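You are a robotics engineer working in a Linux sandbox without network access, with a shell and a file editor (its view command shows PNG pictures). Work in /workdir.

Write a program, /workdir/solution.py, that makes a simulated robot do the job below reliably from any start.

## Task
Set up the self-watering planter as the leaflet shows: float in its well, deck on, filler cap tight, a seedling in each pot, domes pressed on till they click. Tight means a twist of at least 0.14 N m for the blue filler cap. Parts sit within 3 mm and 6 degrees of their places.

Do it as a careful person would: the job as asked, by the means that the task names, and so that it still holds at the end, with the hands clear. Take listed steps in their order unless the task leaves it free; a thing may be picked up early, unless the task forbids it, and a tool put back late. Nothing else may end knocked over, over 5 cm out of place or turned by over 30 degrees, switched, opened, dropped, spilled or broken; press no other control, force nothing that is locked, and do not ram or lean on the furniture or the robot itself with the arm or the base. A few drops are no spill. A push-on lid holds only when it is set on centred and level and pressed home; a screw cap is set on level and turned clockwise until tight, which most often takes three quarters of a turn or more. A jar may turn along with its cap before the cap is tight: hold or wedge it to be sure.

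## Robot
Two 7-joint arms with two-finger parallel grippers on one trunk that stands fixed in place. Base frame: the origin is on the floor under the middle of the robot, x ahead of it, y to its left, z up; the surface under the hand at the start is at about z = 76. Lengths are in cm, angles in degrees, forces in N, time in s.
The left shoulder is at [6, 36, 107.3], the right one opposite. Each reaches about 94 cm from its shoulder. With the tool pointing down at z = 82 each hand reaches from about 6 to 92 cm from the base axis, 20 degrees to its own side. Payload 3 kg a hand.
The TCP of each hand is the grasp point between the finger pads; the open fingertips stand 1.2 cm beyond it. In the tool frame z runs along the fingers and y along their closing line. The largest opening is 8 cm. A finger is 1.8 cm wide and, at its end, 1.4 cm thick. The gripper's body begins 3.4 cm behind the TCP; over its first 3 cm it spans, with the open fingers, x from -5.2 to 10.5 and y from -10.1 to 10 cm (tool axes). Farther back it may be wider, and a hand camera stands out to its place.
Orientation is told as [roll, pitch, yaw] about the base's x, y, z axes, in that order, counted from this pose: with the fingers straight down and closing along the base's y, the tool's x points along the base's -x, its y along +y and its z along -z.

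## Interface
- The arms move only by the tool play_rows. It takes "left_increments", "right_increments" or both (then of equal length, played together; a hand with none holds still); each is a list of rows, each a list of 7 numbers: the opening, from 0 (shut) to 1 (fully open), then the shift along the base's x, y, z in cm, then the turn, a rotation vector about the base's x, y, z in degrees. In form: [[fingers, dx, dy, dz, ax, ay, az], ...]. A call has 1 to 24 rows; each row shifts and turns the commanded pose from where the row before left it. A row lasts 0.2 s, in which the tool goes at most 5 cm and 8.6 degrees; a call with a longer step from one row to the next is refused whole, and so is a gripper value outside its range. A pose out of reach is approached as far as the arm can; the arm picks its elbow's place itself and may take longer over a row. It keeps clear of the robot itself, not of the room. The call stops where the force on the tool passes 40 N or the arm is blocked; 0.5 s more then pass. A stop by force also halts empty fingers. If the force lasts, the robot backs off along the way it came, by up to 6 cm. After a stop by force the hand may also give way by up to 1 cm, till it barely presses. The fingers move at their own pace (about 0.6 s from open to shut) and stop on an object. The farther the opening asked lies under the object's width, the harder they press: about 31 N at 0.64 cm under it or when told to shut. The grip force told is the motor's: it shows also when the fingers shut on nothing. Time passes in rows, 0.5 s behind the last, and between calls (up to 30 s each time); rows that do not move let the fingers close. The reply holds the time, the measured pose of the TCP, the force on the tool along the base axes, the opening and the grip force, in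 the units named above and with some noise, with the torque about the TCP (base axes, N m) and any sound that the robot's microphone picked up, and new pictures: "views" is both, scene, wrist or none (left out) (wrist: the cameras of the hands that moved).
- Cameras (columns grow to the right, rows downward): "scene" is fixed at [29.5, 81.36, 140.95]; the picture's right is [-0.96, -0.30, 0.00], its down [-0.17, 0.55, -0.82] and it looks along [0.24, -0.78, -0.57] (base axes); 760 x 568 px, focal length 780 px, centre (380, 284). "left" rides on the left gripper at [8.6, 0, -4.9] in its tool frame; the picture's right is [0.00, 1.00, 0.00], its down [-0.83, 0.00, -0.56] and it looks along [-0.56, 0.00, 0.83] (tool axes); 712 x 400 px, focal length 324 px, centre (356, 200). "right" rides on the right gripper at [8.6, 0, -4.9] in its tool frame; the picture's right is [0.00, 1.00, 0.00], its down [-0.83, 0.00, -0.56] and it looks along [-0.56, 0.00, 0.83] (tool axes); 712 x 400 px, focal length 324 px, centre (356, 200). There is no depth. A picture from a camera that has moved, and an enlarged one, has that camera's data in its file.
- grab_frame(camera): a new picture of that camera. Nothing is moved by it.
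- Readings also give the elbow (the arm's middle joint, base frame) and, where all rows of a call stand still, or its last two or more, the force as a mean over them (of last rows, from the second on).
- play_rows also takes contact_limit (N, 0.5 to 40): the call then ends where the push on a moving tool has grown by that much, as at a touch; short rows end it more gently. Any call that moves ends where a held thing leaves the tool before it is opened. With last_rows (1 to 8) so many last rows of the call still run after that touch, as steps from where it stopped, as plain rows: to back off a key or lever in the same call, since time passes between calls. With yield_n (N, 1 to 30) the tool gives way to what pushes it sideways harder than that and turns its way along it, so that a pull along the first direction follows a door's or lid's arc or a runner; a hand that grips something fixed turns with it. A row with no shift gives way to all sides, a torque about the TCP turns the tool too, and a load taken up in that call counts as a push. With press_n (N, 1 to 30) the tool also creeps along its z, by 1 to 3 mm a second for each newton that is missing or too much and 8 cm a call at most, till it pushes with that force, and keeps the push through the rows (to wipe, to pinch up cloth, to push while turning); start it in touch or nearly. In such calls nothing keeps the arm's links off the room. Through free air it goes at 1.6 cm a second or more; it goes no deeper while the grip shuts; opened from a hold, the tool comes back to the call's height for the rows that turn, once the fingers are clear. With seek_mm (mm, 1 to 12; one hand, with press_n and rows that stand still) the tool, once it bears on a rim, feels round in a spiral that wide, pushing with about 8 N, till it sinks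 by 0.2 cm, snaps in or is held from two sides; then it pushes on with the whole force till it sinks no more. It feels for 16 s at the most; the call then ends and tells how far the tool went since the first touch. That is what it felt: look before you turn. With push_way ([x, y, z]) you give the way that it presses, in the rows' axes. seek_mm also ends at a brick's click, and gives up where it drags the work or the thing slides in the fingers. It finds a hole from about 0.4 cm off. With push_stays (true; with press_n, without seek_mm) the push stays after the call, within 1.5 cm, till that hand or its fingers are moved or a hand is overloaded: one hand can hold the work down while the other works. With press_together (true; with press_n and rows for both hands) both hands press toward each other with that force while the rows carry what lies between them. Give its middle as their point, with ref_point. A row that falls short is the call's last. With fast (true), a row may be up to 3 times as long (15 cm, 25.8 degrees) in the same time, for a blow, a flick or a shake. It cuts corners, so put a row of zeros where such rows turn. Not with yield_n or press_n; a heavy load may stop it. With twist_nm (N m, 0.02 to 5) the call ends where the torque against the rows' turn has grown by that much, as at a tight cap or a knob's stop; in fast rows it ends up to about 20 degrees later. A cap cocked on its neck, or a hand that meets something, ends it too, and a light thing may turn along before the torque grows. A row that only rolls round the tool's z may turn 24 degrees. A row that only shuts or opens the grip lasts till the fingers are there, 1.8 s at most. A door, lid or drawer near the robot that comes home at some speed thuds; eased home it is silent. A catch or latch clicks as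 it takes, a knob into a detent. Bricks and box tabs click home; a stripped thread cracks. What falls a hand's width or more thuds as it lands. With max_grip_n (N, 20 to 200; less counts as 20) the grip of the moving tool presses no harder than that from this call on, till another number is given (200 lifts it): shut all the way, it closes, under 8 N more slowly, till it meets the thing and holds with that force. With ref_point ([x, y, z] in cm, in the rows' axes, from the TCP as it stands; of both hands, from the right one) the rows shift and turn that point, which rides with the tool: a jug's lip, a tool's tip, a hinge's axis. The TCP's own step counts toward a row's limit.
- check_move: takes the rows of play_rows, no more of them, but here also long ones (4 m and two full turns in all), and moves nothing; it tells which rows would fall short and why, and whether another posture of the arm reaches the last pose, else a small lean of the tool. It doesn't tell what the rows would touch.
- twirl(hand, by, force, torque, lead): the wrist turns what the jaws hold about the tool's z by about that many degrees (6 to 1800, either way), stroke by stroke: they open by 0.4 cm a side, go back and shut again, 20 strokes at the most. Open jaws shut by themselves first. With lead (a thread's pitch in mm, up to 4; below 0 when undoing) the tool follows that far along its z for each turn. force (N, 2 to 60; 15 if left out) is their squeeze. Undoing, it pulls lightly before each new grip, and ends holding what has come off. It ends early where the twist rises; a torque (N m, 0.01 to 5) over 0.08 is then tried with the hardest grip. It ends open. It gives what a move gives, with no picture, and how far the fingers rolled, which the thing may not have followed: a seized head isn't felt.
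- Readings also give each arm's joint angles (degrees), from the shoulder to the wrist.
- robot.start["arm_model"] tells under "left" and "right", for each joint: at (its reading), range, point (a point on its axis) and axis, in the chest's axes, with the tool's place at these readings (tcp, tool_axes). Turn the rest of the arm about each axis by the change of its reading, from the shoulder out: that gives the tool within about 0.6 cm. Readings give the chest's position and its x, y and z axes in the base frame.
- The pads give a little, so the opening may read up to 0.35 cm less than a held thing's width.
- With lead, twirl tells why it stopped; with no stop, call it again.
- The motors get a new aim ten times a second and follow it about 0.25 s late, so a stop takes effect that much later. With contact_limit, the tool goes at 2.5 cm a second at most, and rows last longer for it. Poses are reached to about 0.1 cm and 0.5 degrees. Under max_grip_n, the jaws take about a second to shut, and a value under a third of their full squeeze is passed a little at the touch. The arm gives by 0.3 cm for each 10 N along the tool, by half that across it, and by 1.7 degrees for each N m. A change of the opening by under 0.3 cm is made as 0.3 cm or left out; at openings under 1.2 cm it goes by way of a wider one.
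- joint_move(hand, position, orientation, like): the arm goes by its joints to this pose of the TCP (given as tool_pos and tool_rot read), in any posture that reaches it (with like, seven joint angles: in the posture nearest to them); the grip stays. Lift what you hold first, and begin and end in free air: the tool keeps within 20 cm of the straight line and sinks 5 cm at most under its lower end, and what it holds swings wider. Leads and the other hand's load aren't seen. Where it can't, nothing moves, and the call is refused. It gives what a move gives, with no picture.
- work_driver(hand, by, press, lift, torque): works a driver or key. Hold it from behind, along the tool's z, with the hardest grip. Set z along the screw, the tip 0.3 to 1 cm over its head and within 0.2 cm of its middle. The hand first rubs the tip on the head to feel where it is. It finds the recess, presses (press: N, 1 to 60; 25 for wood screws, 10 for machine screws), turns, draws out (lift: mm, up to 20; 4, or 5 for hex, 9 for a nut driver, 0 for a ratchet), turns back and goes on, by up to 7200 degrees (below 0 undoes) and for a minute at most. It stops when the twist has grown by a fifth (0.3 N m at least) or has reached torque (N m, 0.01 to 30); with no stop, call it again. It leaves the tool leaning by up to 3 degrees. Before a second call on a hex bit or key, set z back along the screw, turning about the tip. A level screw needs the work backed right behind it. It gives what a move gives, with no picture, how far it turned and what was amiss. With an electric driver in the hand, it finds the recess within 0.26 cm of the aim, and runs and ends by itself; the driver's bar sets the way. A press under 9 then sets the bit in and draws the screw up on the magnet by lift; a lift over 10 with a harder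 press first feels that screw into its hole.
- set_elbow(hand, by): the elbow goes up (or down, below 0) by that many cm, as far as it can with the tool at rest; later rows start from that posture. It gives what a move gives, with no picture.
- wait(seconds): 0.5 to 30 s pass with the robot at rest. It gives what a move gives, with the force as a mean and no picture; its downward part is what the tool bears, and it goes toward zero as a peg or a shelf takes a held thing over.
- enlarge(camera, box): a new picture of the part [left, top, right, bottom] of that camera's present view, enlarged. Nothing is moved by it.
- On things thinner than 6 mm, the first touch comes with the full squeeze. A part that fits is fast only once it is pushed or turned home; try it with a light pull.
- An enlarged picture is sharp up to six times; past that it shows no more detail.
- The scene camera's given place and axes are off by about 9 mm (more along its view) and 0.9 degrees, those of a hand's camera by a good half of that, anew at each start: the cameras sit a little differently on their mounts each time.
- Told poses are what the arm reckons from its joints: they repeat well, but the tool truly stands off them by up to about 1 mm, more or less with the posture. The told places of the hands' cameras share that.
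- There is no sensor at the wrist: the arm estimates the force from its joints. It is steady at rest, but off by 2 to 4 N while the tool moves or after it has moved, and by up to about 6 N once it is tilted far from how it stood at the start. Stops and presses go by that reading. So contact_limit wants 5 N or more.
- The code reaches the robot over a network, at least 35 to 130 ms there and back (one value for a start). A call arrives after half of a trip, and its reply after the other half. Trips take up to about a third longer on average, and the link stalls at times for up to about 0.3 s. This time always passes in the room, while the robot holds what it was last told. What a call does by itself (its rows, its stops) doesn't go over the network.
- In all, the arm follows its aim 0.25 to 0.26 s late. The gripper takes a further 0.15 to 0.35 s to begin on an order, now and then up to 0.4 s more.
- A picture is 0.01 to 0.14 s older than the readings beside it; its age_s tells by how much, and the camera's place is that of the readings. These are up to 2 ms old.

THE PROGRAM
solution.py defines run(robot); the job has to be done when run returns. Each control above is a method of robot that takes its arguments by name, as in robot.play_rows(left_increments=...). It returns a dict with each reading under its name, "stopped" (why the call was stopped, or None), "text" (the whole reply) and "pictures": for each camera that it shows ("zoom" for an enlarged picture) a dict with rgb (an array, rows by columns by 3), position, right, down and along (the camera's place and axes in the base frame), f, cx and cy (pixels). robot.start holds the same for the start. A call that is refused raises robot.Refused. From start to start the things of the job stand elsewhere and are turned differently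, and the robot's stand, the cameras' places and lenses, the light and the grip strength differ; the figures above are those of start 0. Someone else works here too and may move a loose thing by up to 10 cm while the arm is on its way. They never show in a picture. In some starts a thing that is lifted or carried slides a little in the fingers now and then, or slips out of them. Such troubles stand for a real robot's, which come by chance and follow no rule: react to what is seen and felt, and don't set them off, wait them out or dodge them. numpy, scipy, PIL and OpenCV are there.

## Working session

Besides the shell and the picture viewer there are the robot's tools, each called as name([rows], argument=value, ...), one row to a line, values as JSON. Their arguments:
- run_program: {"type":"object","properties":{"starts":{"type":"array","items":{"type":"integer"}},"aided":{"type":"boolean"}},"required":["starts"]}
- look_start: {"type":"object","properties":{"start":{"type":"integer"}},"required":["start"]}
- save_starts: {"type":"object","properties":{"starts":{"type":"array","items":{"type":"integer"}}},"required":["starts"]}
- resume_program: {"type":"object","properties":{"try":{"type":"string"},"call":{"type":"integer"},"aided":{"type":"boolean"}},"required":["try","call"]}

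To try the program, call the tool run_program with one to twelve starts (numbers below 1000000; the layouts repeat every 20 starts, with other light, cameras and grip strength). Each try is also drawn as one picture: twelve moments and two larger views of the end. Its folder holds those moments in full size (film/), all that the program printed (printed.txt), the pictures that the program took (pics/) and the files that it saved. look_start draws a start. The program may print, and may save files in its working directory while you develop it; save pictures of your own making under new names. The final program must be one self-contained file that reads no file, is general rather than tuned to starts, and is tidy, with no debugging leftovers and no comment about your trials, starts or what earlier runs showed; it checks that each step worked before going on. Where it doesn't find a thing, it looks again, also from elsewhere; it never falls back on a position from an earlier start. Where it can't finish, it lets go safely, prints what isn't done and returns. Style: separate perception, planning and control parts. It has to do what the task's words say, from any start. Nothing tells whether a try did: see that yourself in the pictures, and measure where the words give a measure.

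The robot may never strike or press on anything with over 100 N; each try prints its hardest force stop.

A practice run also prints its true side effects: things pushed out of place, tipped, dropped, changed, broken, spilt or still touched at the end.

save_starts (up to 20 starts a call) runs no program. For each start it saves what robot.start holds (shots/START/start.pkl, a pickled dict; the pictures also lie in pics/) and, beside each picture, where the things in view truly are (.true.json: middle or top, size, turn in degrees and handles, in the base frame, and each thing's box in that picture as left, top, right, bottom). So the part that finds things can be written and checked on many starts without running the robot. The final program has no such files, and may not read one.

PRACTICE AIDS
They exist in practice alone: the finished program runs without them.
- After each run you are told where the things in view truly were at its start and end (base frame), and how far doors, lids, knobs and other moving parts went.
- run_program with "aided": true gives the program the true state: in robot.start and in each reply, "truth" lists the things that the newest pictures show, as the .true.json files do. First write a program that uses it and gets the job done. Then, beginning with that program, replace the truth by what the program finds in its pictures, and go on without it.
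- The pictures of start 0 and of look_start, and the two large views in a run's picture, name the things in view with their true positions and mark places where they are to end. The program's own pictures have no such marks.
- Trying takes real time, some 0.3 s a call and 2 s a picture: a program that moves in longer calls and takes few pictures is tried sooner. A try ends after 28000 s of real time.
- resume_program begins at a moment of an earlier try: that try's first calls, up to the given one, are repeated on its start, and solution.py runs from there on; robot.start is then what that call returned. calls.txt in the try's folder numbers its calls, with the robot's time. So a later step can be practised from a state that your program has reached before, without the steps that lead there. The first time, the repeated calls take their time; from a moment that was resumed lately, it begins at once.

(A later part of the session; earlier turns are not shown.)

```bash
cd /workdir; cat src/62_* src/64_* src/70_* 
```

```text
# ======================================================================================================
# Control: getting about, and looking
# ======================================================================================================

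class Mover:
    """Moves one arm at a time along planned ways; the other waits at its home, off to the side."""

    def __init__(self, robot, planner):
        self.planner = planner
        self.arms = [Arm(robot, hand) for hand in HANDS]

    def travel(self, arm, goals, alone=True):
        """Takes the arm to the first of the goals to which there is a way, and returns that one's number."""
        if alone:
            for other in self.arms:
                if other is not arm:
                    self.park(other)
        for number, goal in enumerate(goals[:6]):
            for way in self.planner.routes(arm, goal, max(arm.order, arm.opening))[:3]:
                if arm.can_follow(way):
                    arm.follow(way)
                    return number
        raise Trouble(f"the {arm.hand} arm finds no way")

    def park(self, arm):
        if arm.pose.off(arm.home)[0] > 2:
            self.travel(arm, [arm.home], alone=False)

    def back_off(self, arm):
        """Gets the hand out from between things: straight up with a load, else back the way it points."""
        for distance in (0, 3, 6, 9):
            pose = arm.pose.shifted(distance * EZ) if arm.load else arm.pose.along(-distance)
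            if np.isfinite(self.planner.judge(arm, [pose], arm.opening, carrying=True, caution=6)[0]):
                break
        if distance and arm.can_follow([pose]):
            arm.follow([pose], 1.5)

    def arm_for(self, point):
        """The arm that holds something, or else the one on that side."""
        return max(self.arms, key=lambda arm: (arm.load is not None, SIDE[arm.hand] * point[1]))


class Scout:
    """Takes the pictures from which things are found."""

    # Each view: the point looked at, from the board's middle and to the hand's own side; yaw, lean and distance.
    SURVEY = [(2, 10, 0, 15, 42), (3, 12, 45, -10, 36), (3, 10, 0, -22, 36), (3, 8, -45, -5, 36),
              (10, 27, -55, -5, 38), (8, 30, 0, -15, 34), (-8, 20, 0, -20, 34)]

    def __init__(self, world, mover):
        self.world, self.mover = world, mover
        self.leads, self.doubted = [], None

    def high_view(self, arm, pose):
        """Goes, high over the table, to that pose or the nearest that the arm reaches, and takes a picture."""
        for _ in range(30):
            if arm.kinematics.reaches(pose):
                break
            out = (pose.p - arm.kinematics.points[0]) * [1, 1, 0]
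            pose = pose.shifted(1.5 * unit(out) * np.sign(55 - norm(out)))
        if arm.can_follow([pose]):
            arm.follow([pose])
        return arm.look()

    def survey(self):
        """Finds everything, with both cameras from many sides."""
        world, arms, views, close_views = self.world, self.mover.arms, [], []
        for arm in arms:
            arm.follow([arm.home])
        for arm in arms:
            views.append(self.high_view(arm, Pose([45, 14 * SIDE[arm.hand], 112], TOOL_DOWN)))
            arm.camera.balance(views[-1])
            arm.follow([arm.home])
        board = Search(BOARD, views, Ground()).long_thing(np.array([65, 0]), 30)
        for arm in arms:
            side = SIDE[arm.hand]
            for x, y, yaw, lean, distance in self.SURVEY:
                views.append(self.high_view(arm, arm.aimed(board.middle + [x, side * y, 0], side * yaw, lean, distance)))
                if y < 15:
                    close_views.append(arm.look(board.middle + [1, 0, 2] + circle(10, 0)[0]))
            arm.follow([arm.home])
        world.find_large(board, views, close_views)
        for shape in (POT, PLUG, CAP, FLOAT, DOME):
            doubtful = world.find_parts(shape, views, world.one(BOARD).middle, np.array([25, 50]))
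            self.leads += doubtful * (shape in world.missing())
        for view in views:
            world.clutter.add(view, world.things)
        world.clutter.conclude(world.things)

    def views_of(self, point, count, distance):
        """Pictures of a place from different sides."""
        arm, views = self.mover.arm_for(point), []
        for _ in range(count):
            self.mover.travel(arm, self.mover.planner.viewpoints(arm, point, distance, views))
            views.append(arm.look())
        return views

    def forget(self, thing):
        """Notes that a thing has to be looked for anew, first near where it was."""
        if thing.shape.round:
            self.world.things.remove(thing)
            self.world.fitted = [other for other in self.world.fitted if other is not thing]
            self.leads.insert(0, thing.middle * [1, 1, 0] + (TABLE_Z + 3) * EZ)
        else:
            self.doubted = thing

    def find_missing(self):
        """Looks for what was lost: where it was last, and then all over the place of work."""
        world = self.world
        if self.doubted:
            world.find_again(self.doubted, self.views_of(self.doubted.middle, 4, 38))
            self.doubted = None
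        places = self.leads + list(world.one(BOARD).middle + grid((-14, 6), (-36, -12, 12, 36), (2,)))
        last, self.leads = (places[0], []), []
        places.sort(key=lambda place: norm(place - last[0]) * (place is not last[0]))
        while world.missing() and places:
            place = places.pop(0)
            views = self.views_of(place, 3, 32)
            for shape in world.missing():
                world.find_parts(shape, views, place, 16)
        if world.missing():
            raise Trouble(f"a {world.missing()[0].name} is not to be found")


# ======================================================================================================
# Control: taking a part up and setting it down
# ======================================================================================================

class Handler:
    """Grasps and places under the eye of the hand's camera, and by feel over the last centimetres."""

    HOVER, APPROACH = 2.0, 9.0

    def __init__(self, world, mover):
        self.world, self.mover, self.planner = world, mover, mover.planner

    @staticmethod
    def close_look(arm, thing, margin=1.0):
        return arm.look(thing.pose.to_world(grid(*zip(thing.shape.low - margin, thing.shape.high + margin))))

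    def reach_for(self, arm, thing, grip, alone=True):
        """Brings the open fingers around the thing, looking on the way."""
        planned, opening, views = thing.pose @ grip, GRIPS[thing.shape].opening, []
        try:
            arm.order = opening
            self.mover.travel(arm, [planned.along(-self.APPROACH)], alone)
        except Trouble:
            self.planner.shun(arm, planned)
            raise
        for gone in self.world.gone(arm.look(), thing):
            raise Lost(gone, f"a {gone.name} is no longer where it was seen")
        for back, then in ((self.APPROACH, 3.5), (3.5, 0.0)):
            views.append(self.close_look(arm, thing))
            before = thing.pose
            self.world.refit(thing, views[-1:])
            if len(views) > 1 and thing.pose.off(before)[0] < 0.6:
                self.world.refit(thing, views)
            tool = thing.pose @ grip
            if np.any(np.greater(tool.off(planned), (0.6, 6))):
                if tool.off(planned)[0] > 2 or np.isinf(self.planner.judge(arm, [tool], opening)[0]):
                    raise Trouble(f"the {thing.name} lies otherwise than planned for")
            arm.follow([tool.along(-back)], 2.0)
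            if arm.feel((tool.along(-then - 0.6), 0.5), (tool.along(-then), 0.2), limit=8)["stopped"]:
                self.planner.shun(arm, tool)
                raise Lost(thing, f"the hand touched something on its way to the {thing.name}")
        arm.settle(tool)

    def take(self, plan):
        arm, thing, grips = plan.arm, plan.thing, GRIPS[plan.thing.shape]
        self.reach_for(arm, thing, plan.grip)
        arm.open_to(0)
        if not -0.5 < arm.opening - grips.width < 0.35:
            self.planner.shun(arm, arm.pose)
            arm.open_to(grips.opening)
            raise Lost(thing, f"the fingers did not shut on the {thing.name} as they should")
        if thing.shape is DECK and not self.world.of(STAND):
            self.world.things.append(Thing(STAND, thing.pose))
        arm.load, arm.hold = thing, arm.pose.inverse() @ thing.pose
        arm.follow([arm.pose.shifted(3.5 * EZ)], 1.2)

    def hover(self, arm, seat, goals):
        """Brings the load over its seat and measures both; returns the tool pose in which it will sit."""
        load, world = arm.load, self.world
        for _ in range(4):
            lift = (seat.entry + self.HOVER) * seat.up
            ends = self.planner.endings(arm, goals or [seat.pose])
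            if not ends:
                raise Trouble(f"the {load.name} can't be set down the way it is held")
            end = ends[self.mover.travel(arm, [(end @ arm.hold.inverse()).shifted(lift) for end in ends])]
            offset = seat.base.pose.inverse() @ end
            close = arm.look(np.vstack([load.skin, end.to_world(load.shape.skin * [1.3, 1.3, 1])]))
            held = Search(load.shape, [close], None).held(load.pose, arm.pose)
            if held.match > 0.35:
                load.move_to(held.pose)
                arm.hold = arm.pose.inverse() @ load.pose
            if seat.base in world.fitted:
                world.refit_base(seat.base, arm.look(), close)
            tool = seat.base.pose @ offset @ arm.hold.inverse()
            if np.all(np.less(tool.shifted(lift).off(arm.pose), (0.5, 3))):
                return tool
        raise Trouble(f"the {load.name} does not come to rest over its place")

    def lower(self, arm, seat, tool):
        """Lets the load down; returns how far it stays above its seat."""
        def left():
            return (arm.pose.p - tool.p) @ seat.up

        arm.settle(tool.shifted((seat.entry + 0.5) * seat.up))
        arm.feel((tool.shifted(max(seat.entry - 0.4, 0) * seat.up), 0.1), (tool.shifted(0.02 * seat.up), 0.18))
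        if left() > 0.3 and seat.shape in (FLOAT, DECK, CAP) and seat.base in self.world.fitted:
            arm.press(8, seek_mm=3, push_way=list(map(float, -seat.up)))
        return left()

    def let_go(self, arm):
        grips, arm.load = GRIPS[arm.load.shape], None
        arm.open_to(grips.release)
        arm.follow([arm.pose.along(-2), arm.pose.along(-7)], 2.0)

    def put(self, arm, seat, goals=None):
        """Sets the load into its seat, lets go and backs off."""
        for _ in range(3):
            tool = self.hover(arm, seat, goals)
            if self.lower(arm, seat, tool) < (0.6 if seat.shape in (POT, PLUG) or goals else 0.3):
                return self.let_go(arm)
            arm.follow([tool.shifted((seat.entry + self.HOVER) * seat.up)], 1.5)
        raise Trouble(f"the {seat.shape.name} does not go into its place")

    def put_aside(self, arm, goals):
        """Sets the load down in one of those poses on the table or the board, and sees how it stays."""
        thing = arm.load
        self.put(arm, Seat(thing.shape, Thing(BOARD, Pose()), Pose(), entry=0.2), goals)
        self.world.refit(thing, [self.close_look(arm, thing, 2.0)])


# ======================================================================================================
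# The job
# ======================================================================================================

class Unfinished(Exception):
    """A step failed in every try."""


class Job:
    """The leaflet's steps in their order, each checked, and tried anew where it went wrong."""

    TRIES, DETOUR = 10, 6.0
    TORQUE, TIGHT_Z = 0.25, 0.95

    def __init__(self, robot):
        self.world = World()
        self.planner = Planner(self.world)
        self.mover = Mover(robot, self.planner)
        self.scout = Scout(self.world, self.mover)
        self.handler = Handler(self.world, self.mover)

    def steps(self):
        yield "find the parts", self.scout.survey
        yield "stand the trough firmly", self.steady_trough
        yield "put the float in its well", lambda: self.fit(FLOAT)
        yield "put the deck on", lambda: self.fit(DECK)
        yield "set the filler cap on", lambda: self.fit(CAP)
        yield "tighten the filler cap", self.tighten
        for shape, i in itertools.product((POT, PLUG), range(3)):
            yield f"put {shape.name} {i + 1} in", lambda shape=shape, i=i: self.fit(shape, i)
        for i in range(3):
            yield f"set dome {i + 1} on", lambda i=i: self.fit(DOME, i)
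            yield f"press dome {i + 1} till it clicks", lambda i=i: self.press_dome(i)

    def run(self):
        steps = list(self.steps())
        for number, (name, action) in enumerate(steps):
            if not self.attempt(name, action):
                print("Not done: " + "; ".join(name for name, _ in steps[number:]) + ".")
                break
        else:
            print("The planter is set up.")
        for arm in self.mover.arms:
            self.mover.park(arm)

    def attempt(self, name, action):
        for _ in range(self.TRIES):
            try:
                if self.world.things:
                    self.scout.find_missing()
                action()
                return True
            except Trouble as trouble:
                print(f"To {name}: {trouble}.")
                self.recover(trouble)
        return False

    def recover(self, trouble):
        for arm in self.mover.arms:
            self.mover.back_off(arm)
        if isinstance(trouble, Lost):
            self.scout.forget(trouble.thing)

    def best_transfer(self, things, goals_of):
        plans = [plan for thing in things for goals in [goals_of(thing)]
                 for arm in self.mover.arms for plan in self.planner.transfers(arm, thing, goals)]
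        return min(plans, key=lambda plan: plan.cost, default=None)

    def take_for(self, seat):
        """Takes up a part for that seat; one that lies badly for it is first stood or laid on a free spot."""
        for arm in self.mover.arms:
            if arm.load and arm.load.shape is seat.shape and self.planner.endings(arm, [seat.pose]):
                return arm
            if arm.load:
                self.handler.put_aside(arm, self.planner.rests(arm.load) + self.planner.rests(arm.load, lying=True))
        for _ in range(4):
            things = self.world.loose(seat.shape)
            direct, aside = self.best_transfer(things, lambda thing: [seat.pose]), None
            if seat.shape.round and (not direct or direct.thing.pose.tilt > 45):
                aside = self.best_transfer(things, self.planner.rests)
            if direct and not (aside and aside.cost + self.DETOUR < direct.cost):
                self.handler.take(direct)
                return direct.arm
            if seat.shape.round:
                aside = aside or self.best_transfer(things, lambda thing: self.planner.rests(thing, lying=True))
            if not aside:
                break
            self.handler.take(aside)
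            self.handler.put_aside(aside.arm, [aside.goal])
        raise Trouble(f"no {seat.shape.name} can be grasped")

    def fit(self, shape, number=0):
        """Brings a part into its seat, and sees that it sits."""
        world, seat = self.world, self.world.seats(shape)[number]
        thing = next((thing for thing in world.of(shape) if seat.holds(thing)), None)
        if not thing:
            arm = self.take_for(seat)
            thing = arm.load
            self.handler.put(arm, seat)
            found = world.search(thing, [self.handler.close_look(arm, thing)]).polish(seat.pose, 2, 0.08)
            if found.match < 0.4 or not seat.holds(found):
                raise Lost(thing, f"the {thing.name} does not sit as it should")
            thing.move_to(Pose(found.pose.p, seat.pose.R))
        if thing not in world.fitted:
            world.fitted.append(thing)

    def steady_trough(self):
        """Sets the trough wholly onto the board where it would rock under a push."""
        trough = self.world.one(TROUGH)
        if not self.world.stands_firm(trough):
            for goal in self.planner.firm_places(trough)[:60:10]:
                plan = self.best_transfer([trough], lambda thing: [goal])
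                if plan:
                    self.handler.take(plan)
                    return self.handler.put_aside(plan.arm, [goal])

    def tighten(self):
        """Turns the cap till it is tight, while the other hand holds the planter down."""
        world, cap, deck = self.world, self.world.one(CAP), self.world.one(DECK)
        grip = Pose([0, 0, 1.35], TOOL_DOWN)
        arm = self.mover.arm_for(cap.middle - deck.middle)
        helper = next(other for other in self.mover.arms if other is not arm)
        pushes = [deck.pose @ Pose([-12.2, 0, 0.5 + 1.2], tool_rotation(yaw)) for yaw in (0, 180)]
        push = pushes[np.argmin(self.planner.awkwardness(helper, pushes))]
        helper.order = 0
        self.mover.travel(helper, [push.along(-3)])
        helper.feel((push.along(-0.5), 0.4), (push.along(0.6), 0.12))
        helper.press(10, push_stays=True)
        tools = [pose @ grip for pose in spins(cap.pose, CAP)]
        tool = tools[np.argmin(self.planner.stances(arm, tools, GRIPS[CAP].opening))]
        self.handler.reach_for(arm, cap, cap.pose.inverse() @ tool, alone=False)
        for _ in range(5):
            reply = arm.call("twirl", hand=arm.hand, by=360, force=25, torque=self.TORQUE, lead=3)
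            if "torque asked" in reply["text"]:
                break
        arm.order = arm.opening
        arm.follow([arm.pose.along(-7)], 2.0)
        helper.follow([helper.pose.along(-7)], 2.0)
        cap.move_to(deck.pose @ Pose([DECK.NECK_X, 0, self.TIGHT_Z]))

    def press_dome(self, number):
        seat = self.world.seats(DOME)[number]
        dome = min(self.world.of(DOME), key=lambda dome: norm(dome.pose.p - seat.pose.p))
        arm = max(self.mover.arms, key=lambda arm: arm.pose.off(arm.home)[0])
        tools = [pose @ Pose([0, 0, DOME.height + 1.2], TOOL_DOWN) for pose in spins(dome.pose, DOME)]
        costs = self.planner.stances(arm, tools, 0, [dome]) + [tool.off(arm.pose)[1] / 40 for tool in tools]
        tool = tools[np.argmin(costs)]
        arm.open_to(0)
        self.mover.travel(arm, [tool.along(-2.5)])
        heard = arm.feel((tool.along(-0.5), 0.4), (tool.along(0.6), 0.12))["text"]
        for force in (10, 15, 20, 25, 30):
            if "snap" not in heard:
                heard = arm.press(force)["text"]
        arm.follow([tool.along(-4)], 2.0)
        if "snap" not in heard:
            raise Trouble("no click was heard")


def run(robot):
    Job(robot).run()
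```

```bash
cd /workdir; cat dev/hook.py dev/replay.py dev/lib.py dev/t10.py par.sh; cat runs/015_start8/trace.txt | head -150
```

```text
# ---------------- development hooks (not part of the final program) ----------------
import pickle, time, traceback
np.set_printoptions(precision=2, suppress=True, linewidth=200)
_LOG, _T = [], {'truth': [], 't': 0}
_NAMES = {'white planter trough': TROUGH, 'cork float': FLOAT, 'green planter deck': DECK, 'small clay pot': POT, 'basil seedling plug': PLUG, 'clear dome': DOME, 'blue filler cap': CAP}
_OUT = []
def say(*a):
    _OUT.append(' '.join(map(str, ('%5.0f' % _T['t'], len(_LOG), *a))))
    if _T.get('echo'): _print(_OUT[-1])
_print = print
def print(*a):
    say('!!', *a); _T.get('echo') or _print(len(_LOG), *a)
class Spy:
    def __init__(s, robot): s.robot, s.start, s.Refused = robot, robot.start, robot.Refused
    def __getattr__(s, name):
        def call(**k):
            try: r = getattr(s.robot, name)(**k)
            except s.Refused as e:
                _LOG.append((name, k, str(e))); say('REFUSED', name, e); raise
            _LOG.append((name, k, {**r, 'pictures': {c: {**p, 'rgb': cv2.imencode('.png', np.asarray(p['rgb']))[1]} for c, p in (r.get('pictures') or {}).items()}}))
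            if r.get('truth'): _T['truth'] = r['truth']
            _T['t'] = r.get('time_s', _T['t'])
            extra = [l for l in r['text'].split('\n') if l.strip() and not l.startswith(('left_', 'right_', 'chest', 'time_s', 'stops so far')) and 'joints allow' not in l]
            if name not in ('grab_frame', 'enlarge') and extra and 'every row is in reach' not in r['text']:
                h = k.get('hand') or ('left' if 'left_increments' in k else 'right')
                say('  ', name, {a: b for a, b in k.items() if 'incr' not in a}, ' / '.join(extra).replace("; the commanded pose now lies on the row's line, as far along as the tool got", '')[:330], r.get(h + '_tool_pos'), r.get(h + '_contact_force'))
            return r
        return call
def terr(t):
    c = [q for q in _T['truth'] if _NAMES.get(q['name']) is t.shape]
    if not c: return ''
    q = min(c, key=lambda q: norm(t.middle - q['centre']))
    return f" err{t.middle - q['centre']} tilt {t.pose.tilt:.1f}/{q['tilt']}" + ('' if t.shape.round else f" yaw{wrap(t.pose.yaw - q['yaw']):.1f}")
def after(cls, name, f):
    old = getattr(cls, name)
    def new(*a, **k):
        r = old(*a, **k); f(r, *a, **k); return r
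    setattr(cls, name, new)
def before(cls, name, f):
    old = getattr(cls, name)
    def new(*a, **k):
        f(*a, **k); return old(*a, **k)
    setattr(cls, name, new)
def tool_text(arm, t):
    c = arm.kinematics.coordinates(t.p, t.R); return f'{c[:3].round(1)} y{c[6]:.0f} l{c[3:5].round()}'
_F = []
after(Search, 'fitted', lambda r, *a: _F.append(r))
def best(shape):
    c = [t for t in _F if t.shape is shape]; _F[:] = [t for t in _F if t.shape is not shape]
    t = max(c, key=lambda t: t.score, default=None); return f's{t.score:.2f} m{t.match:.2f} n{len(c)}' if t else ''
before(World, 'refit', lambda *a: _F.clear())
before(World, 'refit_base', lambda *a: _F.clear())
after(World, 'refit', lambda r, w, t, v: say('  refit', t.name, len(v), best(t.shape), t.middle, f't{t.pose.tilt:.0f}', terr(t)))
after(World, 'refit_base', lambda r, w, t, a, b: say('  base', t.name, [f'{f.match:.2f}' for f in _F], t.middle, terr(t)))
after(World, 'find_again', lambda r, w, t, v: say('  found again', t.name, best(t.shape), t.middle, round(t.pose.yaw), terr(t)))
after(World, 'find_parts', lambda r, w, sh, v, c, h: say('  parts', sh.name, [(t.middle.round(1).tolist(), round(t.score, 2), round(t.pose.tilt)) for t in w.loose(sh)], 'doubt', len(r)))
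after(World, 'find_large', lambda r, w, *a: say('  large', [(t.name, t.middle.round(1).tolist(), round(t.score, 2), round(t.pose.yaw), round(t.pose.tilt)) for t in w.things]))
after(Search, 'held', lambda r, s, pose, tool: say('  held', r.name, f'm{r.match:.2f}', 'slid', (r.middle - pose.to_world(r.shape.middle)) @ tool.R, turn_vector(r.pose.R @ pose.R.T) @ tool.R, terr(r)))
after(Seat, 'holds', lambda r, s, t, *a: norm(t.pose.p - s.pose.p) < 2 and say('  holds', t.name, r, f'm{t.match:.2f}', s.pose.to_local(t.pose.p), f'{angle_between(t.pose.axis, s.up):.1f}', terr(t)))
before(Handler, 'take', lambda s, p: say('take', p.arm.hand, p.thing.name, f'cost {p.cost:.1f}', tool_text(p.arm, p.thing.pose @ p.grip), '->', tool_text(p.arm, p.goal @ p.grip), f'tilt {p.thing.pose.tilt:.0f}>{p.goal.tilt:.0f}'))
after(Handler, 'lower', lambda r, s, arm, seat, tool: say('  lowered', f'left {r:.2f}', 'off', arm.pose.p - tool.p, 'F', arm.force, 'op', arm.opening, 'dq %.0f' % abs(arm.joints - arm.kinematics.solve(arm.pose.p[None], arm.pose.R[None])[0]).max()))
before(Job, 'attempt', lambda s, name, a: say('==', name))
_run = run
def run(robot):
    t0 = time.time()
    try: _run(Spy(robot))
    except Exception: say(traceback.format_exc()); _print(traceback.format_exc()[-900:])
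    finally:
        if not _T.get('echo'):
            open('trace.txt', 'w').write('\n'.join(_OUT) + '\n'); pickle.dump((dict(robot.start), _LOG), open('log.pkl', 'wb'))
        _print('calls', len(_LOG), 'pictures', sum(l[0] in ('grab_frame', 'enlarge') for l in _LOG), 'sim %.0f real %.0f cpu %.0f' % (_T['t'], time.time() - t0, time.process_time()))
"replay.py RUN [own] [calls...] : runs the program against a logged try; draws the last fit made after each given call"
import sys,glob,os,pickle
os.environ['OMP_NUM_THREADS']='1';os.environ['OPENBLAS_NUM_THREADS']='1'
RUN=glob.glob(f'/workdir/runs/{sys.argv[1]}*')[0];ARG=sys.argv[2:]
if 'own' in ARG: ARG.remove('own');exec(compile(open(RUN+'/solution.py').read(),'sol','exec'))
else:
    for _f in sorted(glob.glob('/workdir/src/[0-9]*.py'))+['/workdir/dev/hook.py']: exec(compile(open(_f).read(),_f,'exec'))
_s=open('/workdir/dev/lib.py').read();exec(_s[_s.index('def draw'):])
WANT=[int(a) for a in ARG if a.isdigit()];FITS={};STATE={}
class End(BaseException): pass
class Replay:
    class Refused(Exception): pass
    def __init__(s): s.start,s.log=pickle.load(open(RUN+'/log.pkl','rb'));s.i=0
    def __getattr__(s,name):
        def call(**k):
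            if s.i>=len(s.log) or (WANT and s.i>=max(WANT)): raise End
            while s.log[s.i][0]!=name or (name=='play_rows' and set(k)!=set(s.log[s.i][1])):
                if name=='check_move': return dict(text='every row is in reach')
                if name=='play_rows' and s.log[s.i][0]!='check_move' and not (s.log[s.i][0]=='play_rows' and len(s.log[s.i][1])==1): _LOG.append(None) if 0 else 0;return s.last
                s.i+=1;_LOG.append(('skip',))
                if s.i>=len(s.log): raise End
            r=s.log[s.i][2];s.i+=1
            if isinstance(r,str): raise s.Refused(r)
            if 'left_tool_pos' in r: s.last=r
            return {**r,'pictures':{c:{**p,'rgb':cv2.imdecode(p['rgb'],-1)} for c,p in r['pictures'].items()}}
        return call
def keep(r,s,b):
    if len(_LOG) in WANT: FITS.setdefault((len(_LOG),s.shape.name,id(s.views[-1]),len(s.views)),[]).append((r,s.views,[Thing(o.shape,o.pose) for o in s.others]))
after(Search,'fitted',keep)
after(Job,'__init__',lambda r,s,*a:STATE.update(job=s))
_T['echo']=True
if 'quiet' in ARG: _print=lambda *a:None
try: _run(Spy(Replay()))
except End: pass
import builtins;print=builtins.print
def overlays():
    ims=[]
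    for k,c in FITS.items():
        t,vs,oth=max(c,key=lambda c:c[0].score)
        if len(vs)==1 or 'all' in ARG:
            for v in vs[-2:]:
                im=draw(v,[t],oth);cv2.putText(im,f'{k[0]} {k[1]} s{t.score:.2f} m{t.match:.2f} t{t.pose.tilt:.0f}',(4,16),0,.55,(255,255,0),2);ims.append(im)
    return ims
if WANT and sys.argv[0].endswith('replay.py'): save(overlays(),2,1 if len(FITS)<7 else .8)
import glob,pickle,time,sys,os
os.environ['OMP_NUM_THREADS']='1';os.environ['OPENBLAS_NUM_THREADS']='1'
for _f in sorted(glob.glob('/workdir/src/[0-9]*.py')): exec(compile(open(_f).read(),_f,'exec'))
np.set_printoptions(precision=2,suppress=True,linewidth=170);cv2.setNumThreads(1)
KIND={'white planter trough':TROUGH,'cork float':FLOAT,'green planter deck':DECK,'small clay pot':POT,'basil seedling plug':PLUG,'clear dome':DOME,'blue filler cap':CAP,'planter leaflet':LEAFLET}
def load(s):
    L=pickle.load(open(sorted(glob.glob(f'/workdir/runs/01[234]_start{s}/log.pkl'))[-1],'rb'))
    cams={h:Camera() for h in HANDS};V=[];T={}
    for l in L:
        v=View(cams[l['cam']],l['pic'],Pose(*l['tool']),l['opening']);v.tag=l['tag'];v.hand=l['cam'];v.aim=l['aim'];V.append(v)
        for t in l['truth']:
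            if t['name'] in KIND and not any(k[0]==t['name'] and norm(np.subtract(k[1],t['centre']))<1 for k in T): T[t['name'],tuple(t['centre'])]=t
    th=[]
    for t in T.values():
        sh=KIND[t['name']];R=turn(t['yaw']*EZ);a=Thing(sh,Pose(np.array(t['centre'])-R@sh.middle,R));a.tilt=t['tilt'];a.centre=np.array(t['centre']);th.append(a)
    d=[t for t in th if t.shape is DECK][0]
    b=Thing(BOARD,Pose([d.pose.p[0]-5.8,d.pose.p[1],76],turn(-90*EZ)));b.tilt=0;b.centre=b.middle;th.append(b)
    return cams,V,th
def draw(v,things,others=None,check=True):
    im=v.rgb.copy()
    for t in things:
        P,px,n=v.outline(t,things if others is None else others)
        if not len(P): continue
        near=max(.06*v.scale(t.middle),.8);o,f=v.edges_near(px,n,2*near);ok=f&(abs(o)<near)
        for p,k in zip(px,ok): cv2.circle(im,(int(p[0]*16),int(p[1]*16)),14,(0,255,255) if k else (255,0,255),-1,cv2.LINE_AA,4)
    return im
def save(ims,cols=2,sc=1,name='a'):
    ims=[cv2.resize(i,None,fx=sc,fy=sc,interpolation=cv2.INTER_AREA) for i in ims];ims+=[0*ims[0]]*(-len(ims)%cols)
    cv2.imwrite(f'/workdir/v/{name}.png',np.vstack([np.hstack(ims[i:i+cols]) for i in range(0,len(ims),cols)])[...,::-1])
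def of(th,sh): return [t for t in th if t.shape is sh]
"planner offline on perceived layouts"
__name__='x';exec(open('/workdir/dev/t7.py').read().split("if sys.argv")[0])
class FakeRobot:
    def __init__(s,st): s.start=pickle.load(open(f'/workdir/shots/{st}/start.pkl','rb'))
def perceived(s):
    cams,V,th,sv,kn=cached(s);f=f'/workdir/dev/small{s}.pkl';shs=(POT,PLUG,CAP,FLOAT,DOME)
    if not os.path.exists(f):
        G=Ground(kn[:1]);out=[]
        for t in th:
            if t.shape.round:
                z=[v for v in V if v.aim is not None and v.tag not in('cal','survey','first') and norm(np.array(v.aim)-t.centre)<.3]
                r=Search(t.shape,z,G,kn[1:]).round_thing(t.centre);out.append((shs.index(t.shape),r.pose.p,r.pose.R))
        pickle.dump(out,open(f,'wb'))
    W=World();W.things=kn+[Thing(shs[i],Pose(p,R)) for i,p,R in pickle.load(open(f,'rb'))]
    for v in sv: W.clutter.add(v,W.things)
    W.clutter.conclude(W.things);return W
def desc(pl):
    if not pl: return 'NONE'
    p=min(pl,key=lambda p:p.cost);c=[p.arm.kinematics.coordinates(t.p,t.R) for t in(p.thing.pose@p.grip,p.goal@p.grip)]
    return f"{p.arm.hand[0]}{p.cost:.0f}[y{c[0][6]:.0f} l{norm(c[0][3:6]):.0f}>y{c[1][6]:.0f} l{norm(c[1][3:6]):.0f}]"
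if sys.argv[0].endswith('t10.py'):
 for s in map(int,sys.argv[1:]):
    W=perceived(s);r=FakeRobot(s);arms=[Arm(r,h) for h in HANDS];P=Planner(W);t0=time.time();out=[]
    tr=W.one(TROUGH)
    if not W.stands_firm(tr):
        g=P.firm_places(tr)[:1];out.append('TR %.1f %.0f '%g[0].off(tr.pose)+desc([p for a in arms for p in P.transfers(a,tr,g)]));tr.pose=g[0]
    W.fitted=[tr]
    for sh,n in((FLOAT,1),(DECK,1),(CAP,1),(POT,3),(PLUG,3),(DOME,3)):
      for i in range(n):
        seat=W.seats(sh)[i];goal=seat.pose
        pl=[p for t in W.loose(sh) for a in arms for p in P.transfers(a,t,[goal])]
        if pl: p=min(pl,key=lambda p:p.cost);t=p.thing;d=desc(pl)
        else: t=W.loose(sh)[0];d='NONE'
        if not pl or p.cost>16:
            d+=' up:'+desc([p for a in arms for p in P.transfers(a,t,P.rests(t))])
            if 'up:NONE' in d: d+=' lie:'+desc([p for a in arms for p in P.transfers(a,t,P.rests(t,True))])
        out.append(sh.name[:2]+(f'({t.pose.tilt:.0f})' if t.pose.tilt>5 else '')+' '+d);t.pose=goal;W.fitted.append(t)
    print(s,*out,'%.0fs'%(time.time()-t0),sep=' | ',flush=True)
#!/bin/bash
# par.sh script  -> runs it over all 20 starts on two cores
cd /workdir; python $1 0 1 2 3 4 5 6 7 8 9 > v/o1.txt 2>&1 & python $1 10 11 12 13 14 15 16 17 18 19 > v/o2.txt 2>&1; wait; cat v/o1.txt v/o2.txt
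    0 0 == find the parts
   62 62   large [('work board', [66.6, 9.8, 76.4], 0.69, -90, 1), ('deck', [72.3, 10.0, 79.3], 0.69, -90, 0), ('trough', [61.3, 10.0, 80.0], 0.84, -90, 0), ('leaflet', [86.4, 30.5, 89.7], 0.7, -90, 0)]
   62 62   parts pot [([63.0, 37.8, 79.1], 0.88, 0), ([73.7, 36.2, 79.1], 0.87, 0), ([54.8, 40.7, 78.0], 0.86, 0)] doubt 0
   62 62   parts seedling [([73.7, 29.0, 80.3], 0.86, 0), ([66.5, 29.0, 80.3], 0.85, 0), ([58.6, 26.7, 80.4], 0.81, 0)] doubt 0
   62 62   parts filler cap [([68.9, -6.6, 77.8], 0.86, 0)] doubt 0
   62 62   parts float [([81.1, -8.6, 78.8], 0.75, 0)] doubt 0
   62 62   parts dome [([81.4, -15.0, 78.3], 0.87, 0), ([59.2, -16.3, 79.5], 0.83, 0), ([66.4, -16.3, 79.4], 0.82, 0)] doubt 1
   62 62 == stand the trough firmly
   62 62 == put the float in its well
   62 62 take right float cost 12.0 [80.4 -8.6 81.4] y0 l[ -0. -20.] -> [61.3 -1.1 83.4] y90 l[20. -0.] tilt 0>0
   80 66   refit float 1 s0.72 m0.67 n9 [81.05 -8.49 78.75] t0  err[-0.05  0.01 -0.05] tilt 0.0/0
   85 69   refit float 1 s0.73 m0.69 n4 [81.04 -8.52 78.81] t0  err[-0.06 -0.02  0.01] tilt 0.0/0
   85 69   refit float 2 s0.78 m0.75 n2 [81.04 -8.5  78.79] t0  err[-0.06 -0.   -0.01] tilt 0.0/0
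  102 80   held float m0.70 slid [-0.03  0.03 -0.01] [-0.13 -1.98  0.04]  err[-0.03 -0.07  0.02] tilt 2.1/0
  102 81   base trough ['0.68', '0.68', '0.70'] [61.21  9.92 79.95]  err[-0.09 -0.08 -0.05] tilt 0.4/0 yaw0.0
  111 85   lowered left 0.07 off [-0.04  0.02  0.07] F [-0.7 -0.4 -0.5] op 0.69 dq 43
  115 88   holds float True m0.58 [-0.08 -0.08 -0.03] 0.9  err[-0.05 -0.04 -0.06] tilt 0.8/0
  115 88 == put the deck on
  115 88 take left deck cost 10.4 [72.3  9.2 79.6] y-0 l[-0. -0.] -> [61.2  9.1 83.7] y0 l[-0. -0.] tilt 0>0
  125 95   refit deck 1 s0.84 m0.86 n2 [72.25  9.98 79.36] t0  err[-0.05 -0.02  0.06] tilt 0.2/0 yaw-0.0
  129 98   refit deck 1 s0.81 m0.86 n2 [72.25  9.97 79.35] t0  err[-0.05 -0.03  0.05] tilt 0.2/0 yaw-0.0
  129 98   refit deck 2 s0.87 m0.88 n2 [72.25  9.98 79.36] t0  err[-0.05 -0.02  0.06] tilt 0.2/0 yaw-0.0
  143 108   held deck m0.77 slid [ 0.03  0.   -0.01] [ 0.11 -0.09  0.43]  err[-0.06 -0.06  0.04] tilt 0.2/0 yaw-0.4
  143 109   base trough ['0.79', '0.79', '0.80'] [61.35  9.9  79.95]  err[ 0.05 -0.1  -0.05] tilt 0.3/0 yaw-0.2
  149 113    play_rows {'contact_limit': 6.0} stopped in row 13 (left hand): the force on the tool changed by as much as was asked [61.4, 9.11, 84.23] [0.8, 2.6, 0.7]
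  162 115    play_rows {'press_n': 8, 'seek_mm': 3, 'push_way': [0.00508038181601899, -0.0006192841091184901, -0.9999869030181316]} the left tool went since the first touch: [-0.05, 0.28, -0.54] / stopped in row 6 (left hand): it sank and bears again, or is held from two sides; the commanded pose is now the measured one [61.36, 9.4, 83.65] [-0.3, 1.2, -0.9]
  163 116   lowered left -0.06 off [ 0.02  0.27 -0.06] F [-0.2  1.7 -0.1] op 2.1 dq 8
  167 119   holds deck True m0.85 [-0.06  0.02  0.05] 0.1  err[-0.05 -0.04  0.06] tilt 0.2/0 yaw0.0
  167 119 == set the filler cap on
  167 119 take right filler cap cost 5.9 [68.9 -6.6 78.8] y-75 l[10.  3.] -> [61.3 -0.5 85.7] y-75 l[10.  2.] tilt 0>0
  178 125   refit filler cap 1 s0.73 m0.69 n2 [68.86 -6.59 77.73] t0  err[-0.04 -0.09 -0.07] tilt 0.0/0
  182 128   refit filler cap 1 s0.77 m0.73 n2 [68.87 -6.57 77.72] t0  err[-0.03 -0.07 -0.08] tilt 0.0/0
  182 128   refit filler cap 2 s0.84 m0.81 n2 [68.87 -6.59 77.69] t0  err[-0.03 -0.09 -0.11] tilt 0.0/0
  197 138   held filler cap m0.67 slid [-0.03 -0.01 -0.04] [-0.24  2.1  -0.04]  err[ 0.02 -0.15 -0.13] tilt 1.7/0
  197 139   base deck ['0.78', '0.78', '0.61'] [61.35  9.93 83.42]  err[-0.05 -0.07  0.02] tilt 0.3/0 yaw-0.0
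  203 143    play_rows {'contact_limit': 6.0} stopped in row 11 (right hand): the force on the tool changed by as much as was asked [61.12, -0.43, 85.98] [0.4, 0.4, -0.3]
  208 145    play_rows {'press_n': 8, 'seek_mm': 3, 'push_way': [0.005062481724240726, -0.0007800753636721694, -0.9999868812945584]} the right tool went since the first touch: [0.07, -0.17, -0.56] / stopped in row 6 (right hand): it sank and bears again, or is held from two sides; the commanded pose is now the measured one [61.21, -0.56, 85.4] [-0.2, 0.9, 0.3]
  210 146   lowered left -0.13 off [ 0.05 -0.11 -0.13] F [ 0.1  0.6 -0.5] op 3.19 dq 141
  214 149   holds filler cap True m0.73 [ 0.1  -0.06 -0.09] 3.2  err[-0.06 -0.07 -0.12] tilt 2.9/0
  214 149 == tighten the filler cap
  225 154    play_rows {'contact_limit': 6.0} stopped in row 15 (left hand): the force on the tool changed by as much as was asked [61.6, 22.16, 84.13] [2.0, 1.6, -0.5]
  230 159   refit filler cap 1 s0.78 m0.74 n9 [61.16 -0.54 84.54] t4  err[-0.04 -0.04 -0.06] tilt 3.5/0
  235 162   refit filler cap 1 s0.77 m0.74 n2 [61.19 -0.56 84.55] t3  err[-0.01 -0.06 -0.05] tilt 3.0/0
  235 162   refit filler cap 2 s0.84 m0.81 n2 [61.18 -0.56 84.52] t3  err[-0.02 -0.06 -0.08] tilt 3.1/0
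  279 168    twirl {'hand': 'right', 'by': 360, 'force': 25, 'torque': 0.25, 'lead': 3} fingers rolled: 360.0 / strokes: 4 [61.21, -0.54, 85.02] [1.1, 0.4, -1.1]
  319 169    twirl {'hand': 'right', 'by': 360, 'force': 25, 'torque': 0.25, 'lead': 3} fingers rolled: 323.0 / strokes: 5 / stopped: the twist at the wrist rose to the torque asked for [61.08, -0.61, 84.77] [1.0, 1.4, -1.5]
  323 171 == put pot 1 in
  323 171 take left pot cost 2.2 [54.8 40.7 80.5] y0 l[-0.  0.] -> [61.6 18.7 84. ] y-1 l[-1.  3.] tilt 0>3
  334 177   refit pot 1 s0.80 m0.80 n2 [54.74 40.65 77.99] t0  err[-0.06 -0.05 -0.01] tilt 0.0/0
  338 180   refit pot 1 s0.79 m0.80 n2 [54.76 40.64 78.02] t0  err[-0.04 -0.06  0.02] tilt 0.0/0
  338 180   refit pot 2 s0.83 m0.84 n2 [54.75 40.64 78.01] t0  err[-0.05 -0.06  0.01] tilt 0.0/0
  352 190   held pot m0.78 slid [ 0.04 -0.03 -0.01] [ 0.09  0.1  -0.  ]  err[-0.05 -0.03  0.03] tilt 3.2/3
  352 191   base deck ['0.64', '0.63', '0.67'] [61.27  9.95 83.49]  err[-0.03 -0.05  0.09] tilt 3.1/0 yaw0.0
  361 195   lowered left 0.10 off [0.03 0.12 0.1 ] F [ 1.5 -0.2  1.9] op 4.6 dq 16
  365 198   holds pot True m0.79 [-0.14  0.23  0.1 ] 3.0  err[-0.03 -0.07  0.  ] tilt 0.1/0
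  365 198 == put pot 2 in
  365 198 take left pot cost 2.7 [63.  37.8 81.6] y-60 l[-0.  0.] -> [61.4 12.4 84.4] y-17 l[-1.  3.] tilt 0>3
  369 202   refit pot 1 s0.80 m0.82 n2 [63.05 37.8  79.11] t0  err[-0.05  0.    0.01] tilt 0.0/0
  374 205   refit pot 1 s0.80 m0.81 n2 [63.06 37.83 79.11] t0  err[-0.04  0.03  0.01] tilt 0.0/0
  374 205   refit pot 2 s0.83 m0.85 n2 [63.05 37.82 79.12] t0  err[-0.05  0.02  0.02] tilt 0.0/0
  389 215   held pot m0.74 slid [ 0.04 -0.02 -0.02] [ 0.23  0.13 -0.  ]  err[-0.05  0.05  0.04] tilt 3.5/3
  389 216   base deck ['0.60', '0.58', '0.65'] [61.25 10.   83.42]  err[-0.05 -0.    0.02] tilt 3.1/0 yaw-0.5
  398 220   lowered left 0.18 off [ 0.05 -0.02  0.18] F [2.2 1.9 3.2] op 4.51 dq 20
  401 223   holds pot True m0.81 [-0.02  0.22  0.06] 3.1  err[-0.06 -0.03 -0.02] tilt 0.1/0
  401 223 == put pot 3 in
  401 223 take left pot cost 6.0 [73.7 36.2 81.6] y0 l[-0.  0.] -> [61.2  6.  84.4] y43 l[-1.  3.] tilt 0>3
  405 227   refit pot 1 s0.81 m0.81 n2 [73.73 36.2  79.09] t0  err[-0.07  0.   -0.01] tilt 0.0/0
  409 230   refit pot 1 s0.82 m0.83 n2 [73.73 36.17 79.11] t0  err[-0.07 -0.03  0.01] tilt 0.0/0
  409 230   refit pot 2 s0.85 m0.86 n2 [73.73 36.19 79.11] t0  err[-0.07 -0.01  0.01] tilt 0.0/0
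  423 240   held pot m0.78 slid [ 0.01  0.03 -0.03] [-0.03  0.03  0.  ]  err[-0.05 -0.12  0.04] tilt 3.3/3
  423 241   base deck ['0.63', '0.63', '0.65'] [61.3   9.96 83.28]  err[ 0.   -0.04 -0.12] tilt 3.1/0 yaw-0.3
  433 246   lowered left 0.22 off [-0.02  0.02  0.22] F [1.8 2.6 4.6] op 4.64 dq 6
  437 249   holds pot True m0.84 [-0.14  0.12  0.12] 3.1  err[-0.04 -0.05 -0.01] tilt 0.1/0
  437 249 == put seedling 1 in
  437 249 take left seedling cost 4.9 [73.7 29.  82. ] y-0 l[ 0. -0.] -> [61.8 18.9 85.1] y-2 l[-1.  3.] tilt 0>3
  442 253   refit seedling 1 s0.72 m0.71 n2 [73.79 28.97 80.33] t0  err[-0.01 -0.03 -0.07] tilt 0.0/0
  446 256   refit seedling 1 s0.74 m0.72 n2 [73.79 28.97 80.36] t0  err[-0.01 -0.03 -0.04] tilt 0.0/0
  446 256   refit seedling 2 s0.80 m0.79 n2 [73.78 28.97 80.37] t0  err[-0.02 -0.03 -0.03] tilt 0.0/0
  460 266   held seedling m0.71 slid [ 0.03 -0.04 -0.07] [-0.02 -1.12  0.  ]  err[-0.05  0.01  0.06] tilt 1.9/3
  460 267   base pot ['0.50', '0.44', '0.73'] [61.38 18.92 81.72]  err[-0.12 -0.08 -0.18] tilt 3.1/0
  470 272    play_rows {'contact_limit': 6.0} stopped in row 4 (left hand): the force on the tool changed by as much as was asked [61.72, 18.92, 85.4] [1.4, 0.8, 1.4]
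  471 273   lowered left 0.29 off [ 0.07 -0.02  0.29] F [1.3 0.9 1.3] op 3.19 dq 16
  475 276   holds seedling False m0.50 [-0.42  0.11  0.07] 2.2  err[-0.4   0.05 -0.09] tilt 2.3/0
  475 276 !! To put seedling 1 in: the seedling does not sit as it should.
  484 285   parts seedling [([66.5, 29.0, 80.3], 0.85, 0), ([58.6, 26.7, 80.4], 0.81, 0), ([61.4, 18.9, 83.6], 0.65, 2)] doubt 0
  484 285   holds seedling True m0.71 [0.01 0.08 0.16] 3.2  err[-0.05 -0.   -0.02] tilt 1.6/0
  484 285 == put seedling 2 in
  484 285 take left seedling cost 6.2 [66.5 29.  82. ] y15 l[ 0. -0.] -> [61.4 12.4 85.1] y-32 l[-1.  3.] tilt 0>3
  491 289   refit seedling 1 s0.74 m0.75 n2 [66.59 28.98 80.33] t0  err[-0.01 -0.02 -0.07] tilt 0.0/0
  495 292   refit seedling 1 s0.72 m0.72 n9 [66.61 28.97 80.35] t0  err[ 0.01 -0.03 -0.05] tilt 0.0/0
  495 292   refit seedling 2 s0.79 m0.80 n2 [66.6  28.98 80.35] t0  err[-0.   -0.02 -0.05] tilt 0.0/0
  509 302   held seedling m0.67 slid [ 0.04 -0.02 -0.07] [-0.4  -0.99 -0.  ]  err[-0.04 -0.02  0.01] tilt 2.6/3
  509 303   base pot ['0.64', '0.63', '0.78'] [61.21 12.35 81.97]  err[-0.19 -0.15  0.07] tilt 3.1/0
  519 308   lowered left 0.02 off [-0.04  0.01  0.02] F [1.4 0.8 2.1] op 3.13 dq 5
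  523 311   holds seedling True m0.56 [-0.21 -0.11 -0.03] 1.2  err[-0.14 -0.15  0.06] tilt 2.2/0
  523 311 == put seedling 3 in
  523 311 take left seedling cost 7.2 [58.6 26.7 82.1] y-60 l[ 0. -0.] -> [61.2  6.1 85.5] y-107 l[-1.  3.] tilt 0>3
  528 315   refit seedling 1 s0.71 m0.72 n9 [58.65 26.68 80.37] t0  err[-0.05 -0.02 -0.03] tilt 0.0/0
  533 318   refit seedling 1 s0.66 m0.66 n9 [58.67 26.68 80.38] t0  err[-0.03 -0.02 -0.02] tilt 0.0/0
  533 318   refit seedling 2 s0.75 m0.75 n2 [58.66 26.68 80.38] t0  err[-0.04 -0.02 -0.02] tilt 0.0/0
  547 328   held seedling m0.66 slid [ 0.09 -0.   -0.06] [ 0.02 -1.08  0.  ]  err[-0.1   0.    0.03] tilt 2.7/3
  547 329   base pot ['0.55', '0.61', '0.67'] [60.95  6.15 82.24]  err[-0.25  0.05  0.34] tilt 3.1/0
  557 334   lowered left -0.06 off [-0.   -0.08 -0.06] F [2.  0.2 1.5] op 3.17 dq 5
  561 337   holds seedling True m0.56 [-0.05  0.29 -0.07] 2.2  err[-0.21  0.14  0.27] tilt 3.1/0
  561 337 == set dome 1 on
  561 337 take left dome cost 8.0 [ 59.2 -16.2  79.8] y-30 l[-5. -9.] -> [61.7 19.  86.8] y-17 l[-4. -7.] tilt 0>3
  566 341   refit dome 1 s0.79 m0.81 n2 [ 59.31 -16.19  79.43] t0  err[-0.09  0.01  0.03] tilt 0.0/0
  570 344   refit dome 1 s0.74 m0.74 n2 [ 59.31 -16.21  79.43] t0  err[-0.09 -0.01  0.03] tilt 0.0/0
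  570 344   refit dome 2 s0.80 m0.81 n2 [ 59.31 -16.2   79.42] t0  err[-0.09 -0.    0.02] tilt 0.0/0
  586 354   held dome m0.68 slid [-0.14 -0.    0.1 ] [-0.15 -0.49  0.02]  err[ 0.12 -0.03 -0.15] tilt 2.4/3
  586 355   base pot ['0.59', '0.59', '0.75'] [61.29 18.9  81.96]  err[-0.21 -0.1   0.06] tilt 3.1/0
  595 359   lowered left -0.03 off [-0.04  0.04 -0.03] F [-0.7  1.8  0.6] op 4.72 dq 3
  599 362   holds dome True m0.74 [ 0.05 -0.02  0.01] 1.8  err[-0.01  0.01  0.01] tilt 1.3/0
  599 362 == press dome 1 till it clicks
  607 366    play_rows {'contact_limit': 6.0} stopped in row 14 (left hand): the force on the tool changed by as much as was asked [61.83, 18.95, 89.96] [1.6, 0.4, 1.4]
  612 369    play_rows {'press_n': 20} heard: snap [61.88, 18.94, 89.83] [-2.1, 2.2, 19.6]
  614 370 !! To press dome 1 till it clicks: the left arm did not get where it should: it fell short.
  620 374    play_rows {'contact_limit': 6.0} stopped in row 16 (left hand): the force on the tool changed by as much as was asked [61.66, 18.92, 89.86] [0.8, 2.3, 0.8]
  630 380 !! To press dome 1 till it clicks: the left arm did not get where it should: it fell short.
  636 384    play_rows {'contact_limit': 6.0} stopped in row 14 (left hand): the force on the tool changed by as much as was asked [61.77, 18.93, 89.86] [0.6, 1.4, 2.8]
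  646 390 !! To press dome 1 till it clicks: the left arm did not get where it should: it fell short.
  652 394    play_rows {'contact_limit': 6.0} stopped in row 15 (left hand): the force on the tool changed by as much as was asked [61.73, 18.95, 89.86] [1.4, 1.3, 0.7]
  662 400 !! To press dome 1 till it clicks: the left arm did not get where it should: it fell short.
  667 404    play_rows {'contact_limit': 6.0} stopped in row 15 (left hand): the force on the tool changed by as much as was asked [61.74, 18.93, 89.83] [0.3, 1.8, 1.0]
  678 410 !! To press dome 1 till it clicks: the left arm did not get where it should: it fell short.
  684 414    play_rows {'contact_limit': 6.0} stopped in row 16 (left hand): the force on the tool changed by as much as was asked [61.74, 19.01, 89.85] [1.2, 2.0, 1.1]
  694 420 !! To press dome 1 till it clicks: the left arm did not get where it should: it fell short.
  699 424    play_rows {'contact_limit': 6.0} stopped in row 12 (left hand): the force on the tool changed by as much as was asked [61.77, 19.0, 89.86] [1.1, 1.4, 2.2]
  710 430 !! To press dome 1 till it clicks: the left arm did not get where it should: it fell short.
  715 434    play_rows {'contact_limit': 6.0} stopped in row 15 (left hand): the force on the tool changed by as much as was asked [61.75, 18.88, 89.86] [0.0, 1.5, 0.2]
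  726 440 !! To press dome 1 till it clicks: the left arm did not get where it should: it fell short.
  731 444    play_rows {'contact_limit': 6.0} stopped in row 15 (left hand): the force on the tool changed by as much as was asked [61.74, 18.97, 89.86] [0.7, 0.1, 0.1]
  742 450 !! To press dome 1 till it clicks: the left arm did not get where it should: it fell short.
  747 454    play_rows {'contact_limit': 6.0} stopped in row 14 (left hand): the force on the tool changed by as much as was asked [61.77, 18.97, 89.87] [0.8, 1.4, -0.5]
  758 460 !! To press dome 1 till it clicks: the left arm did not get where it should: it fell short.
  758 460 !! Not done: press dome 1 till it clicks; set dome 2 on; press dome 2 till it clicks; set dome 3 on; press dome 3 till it clicks.
```

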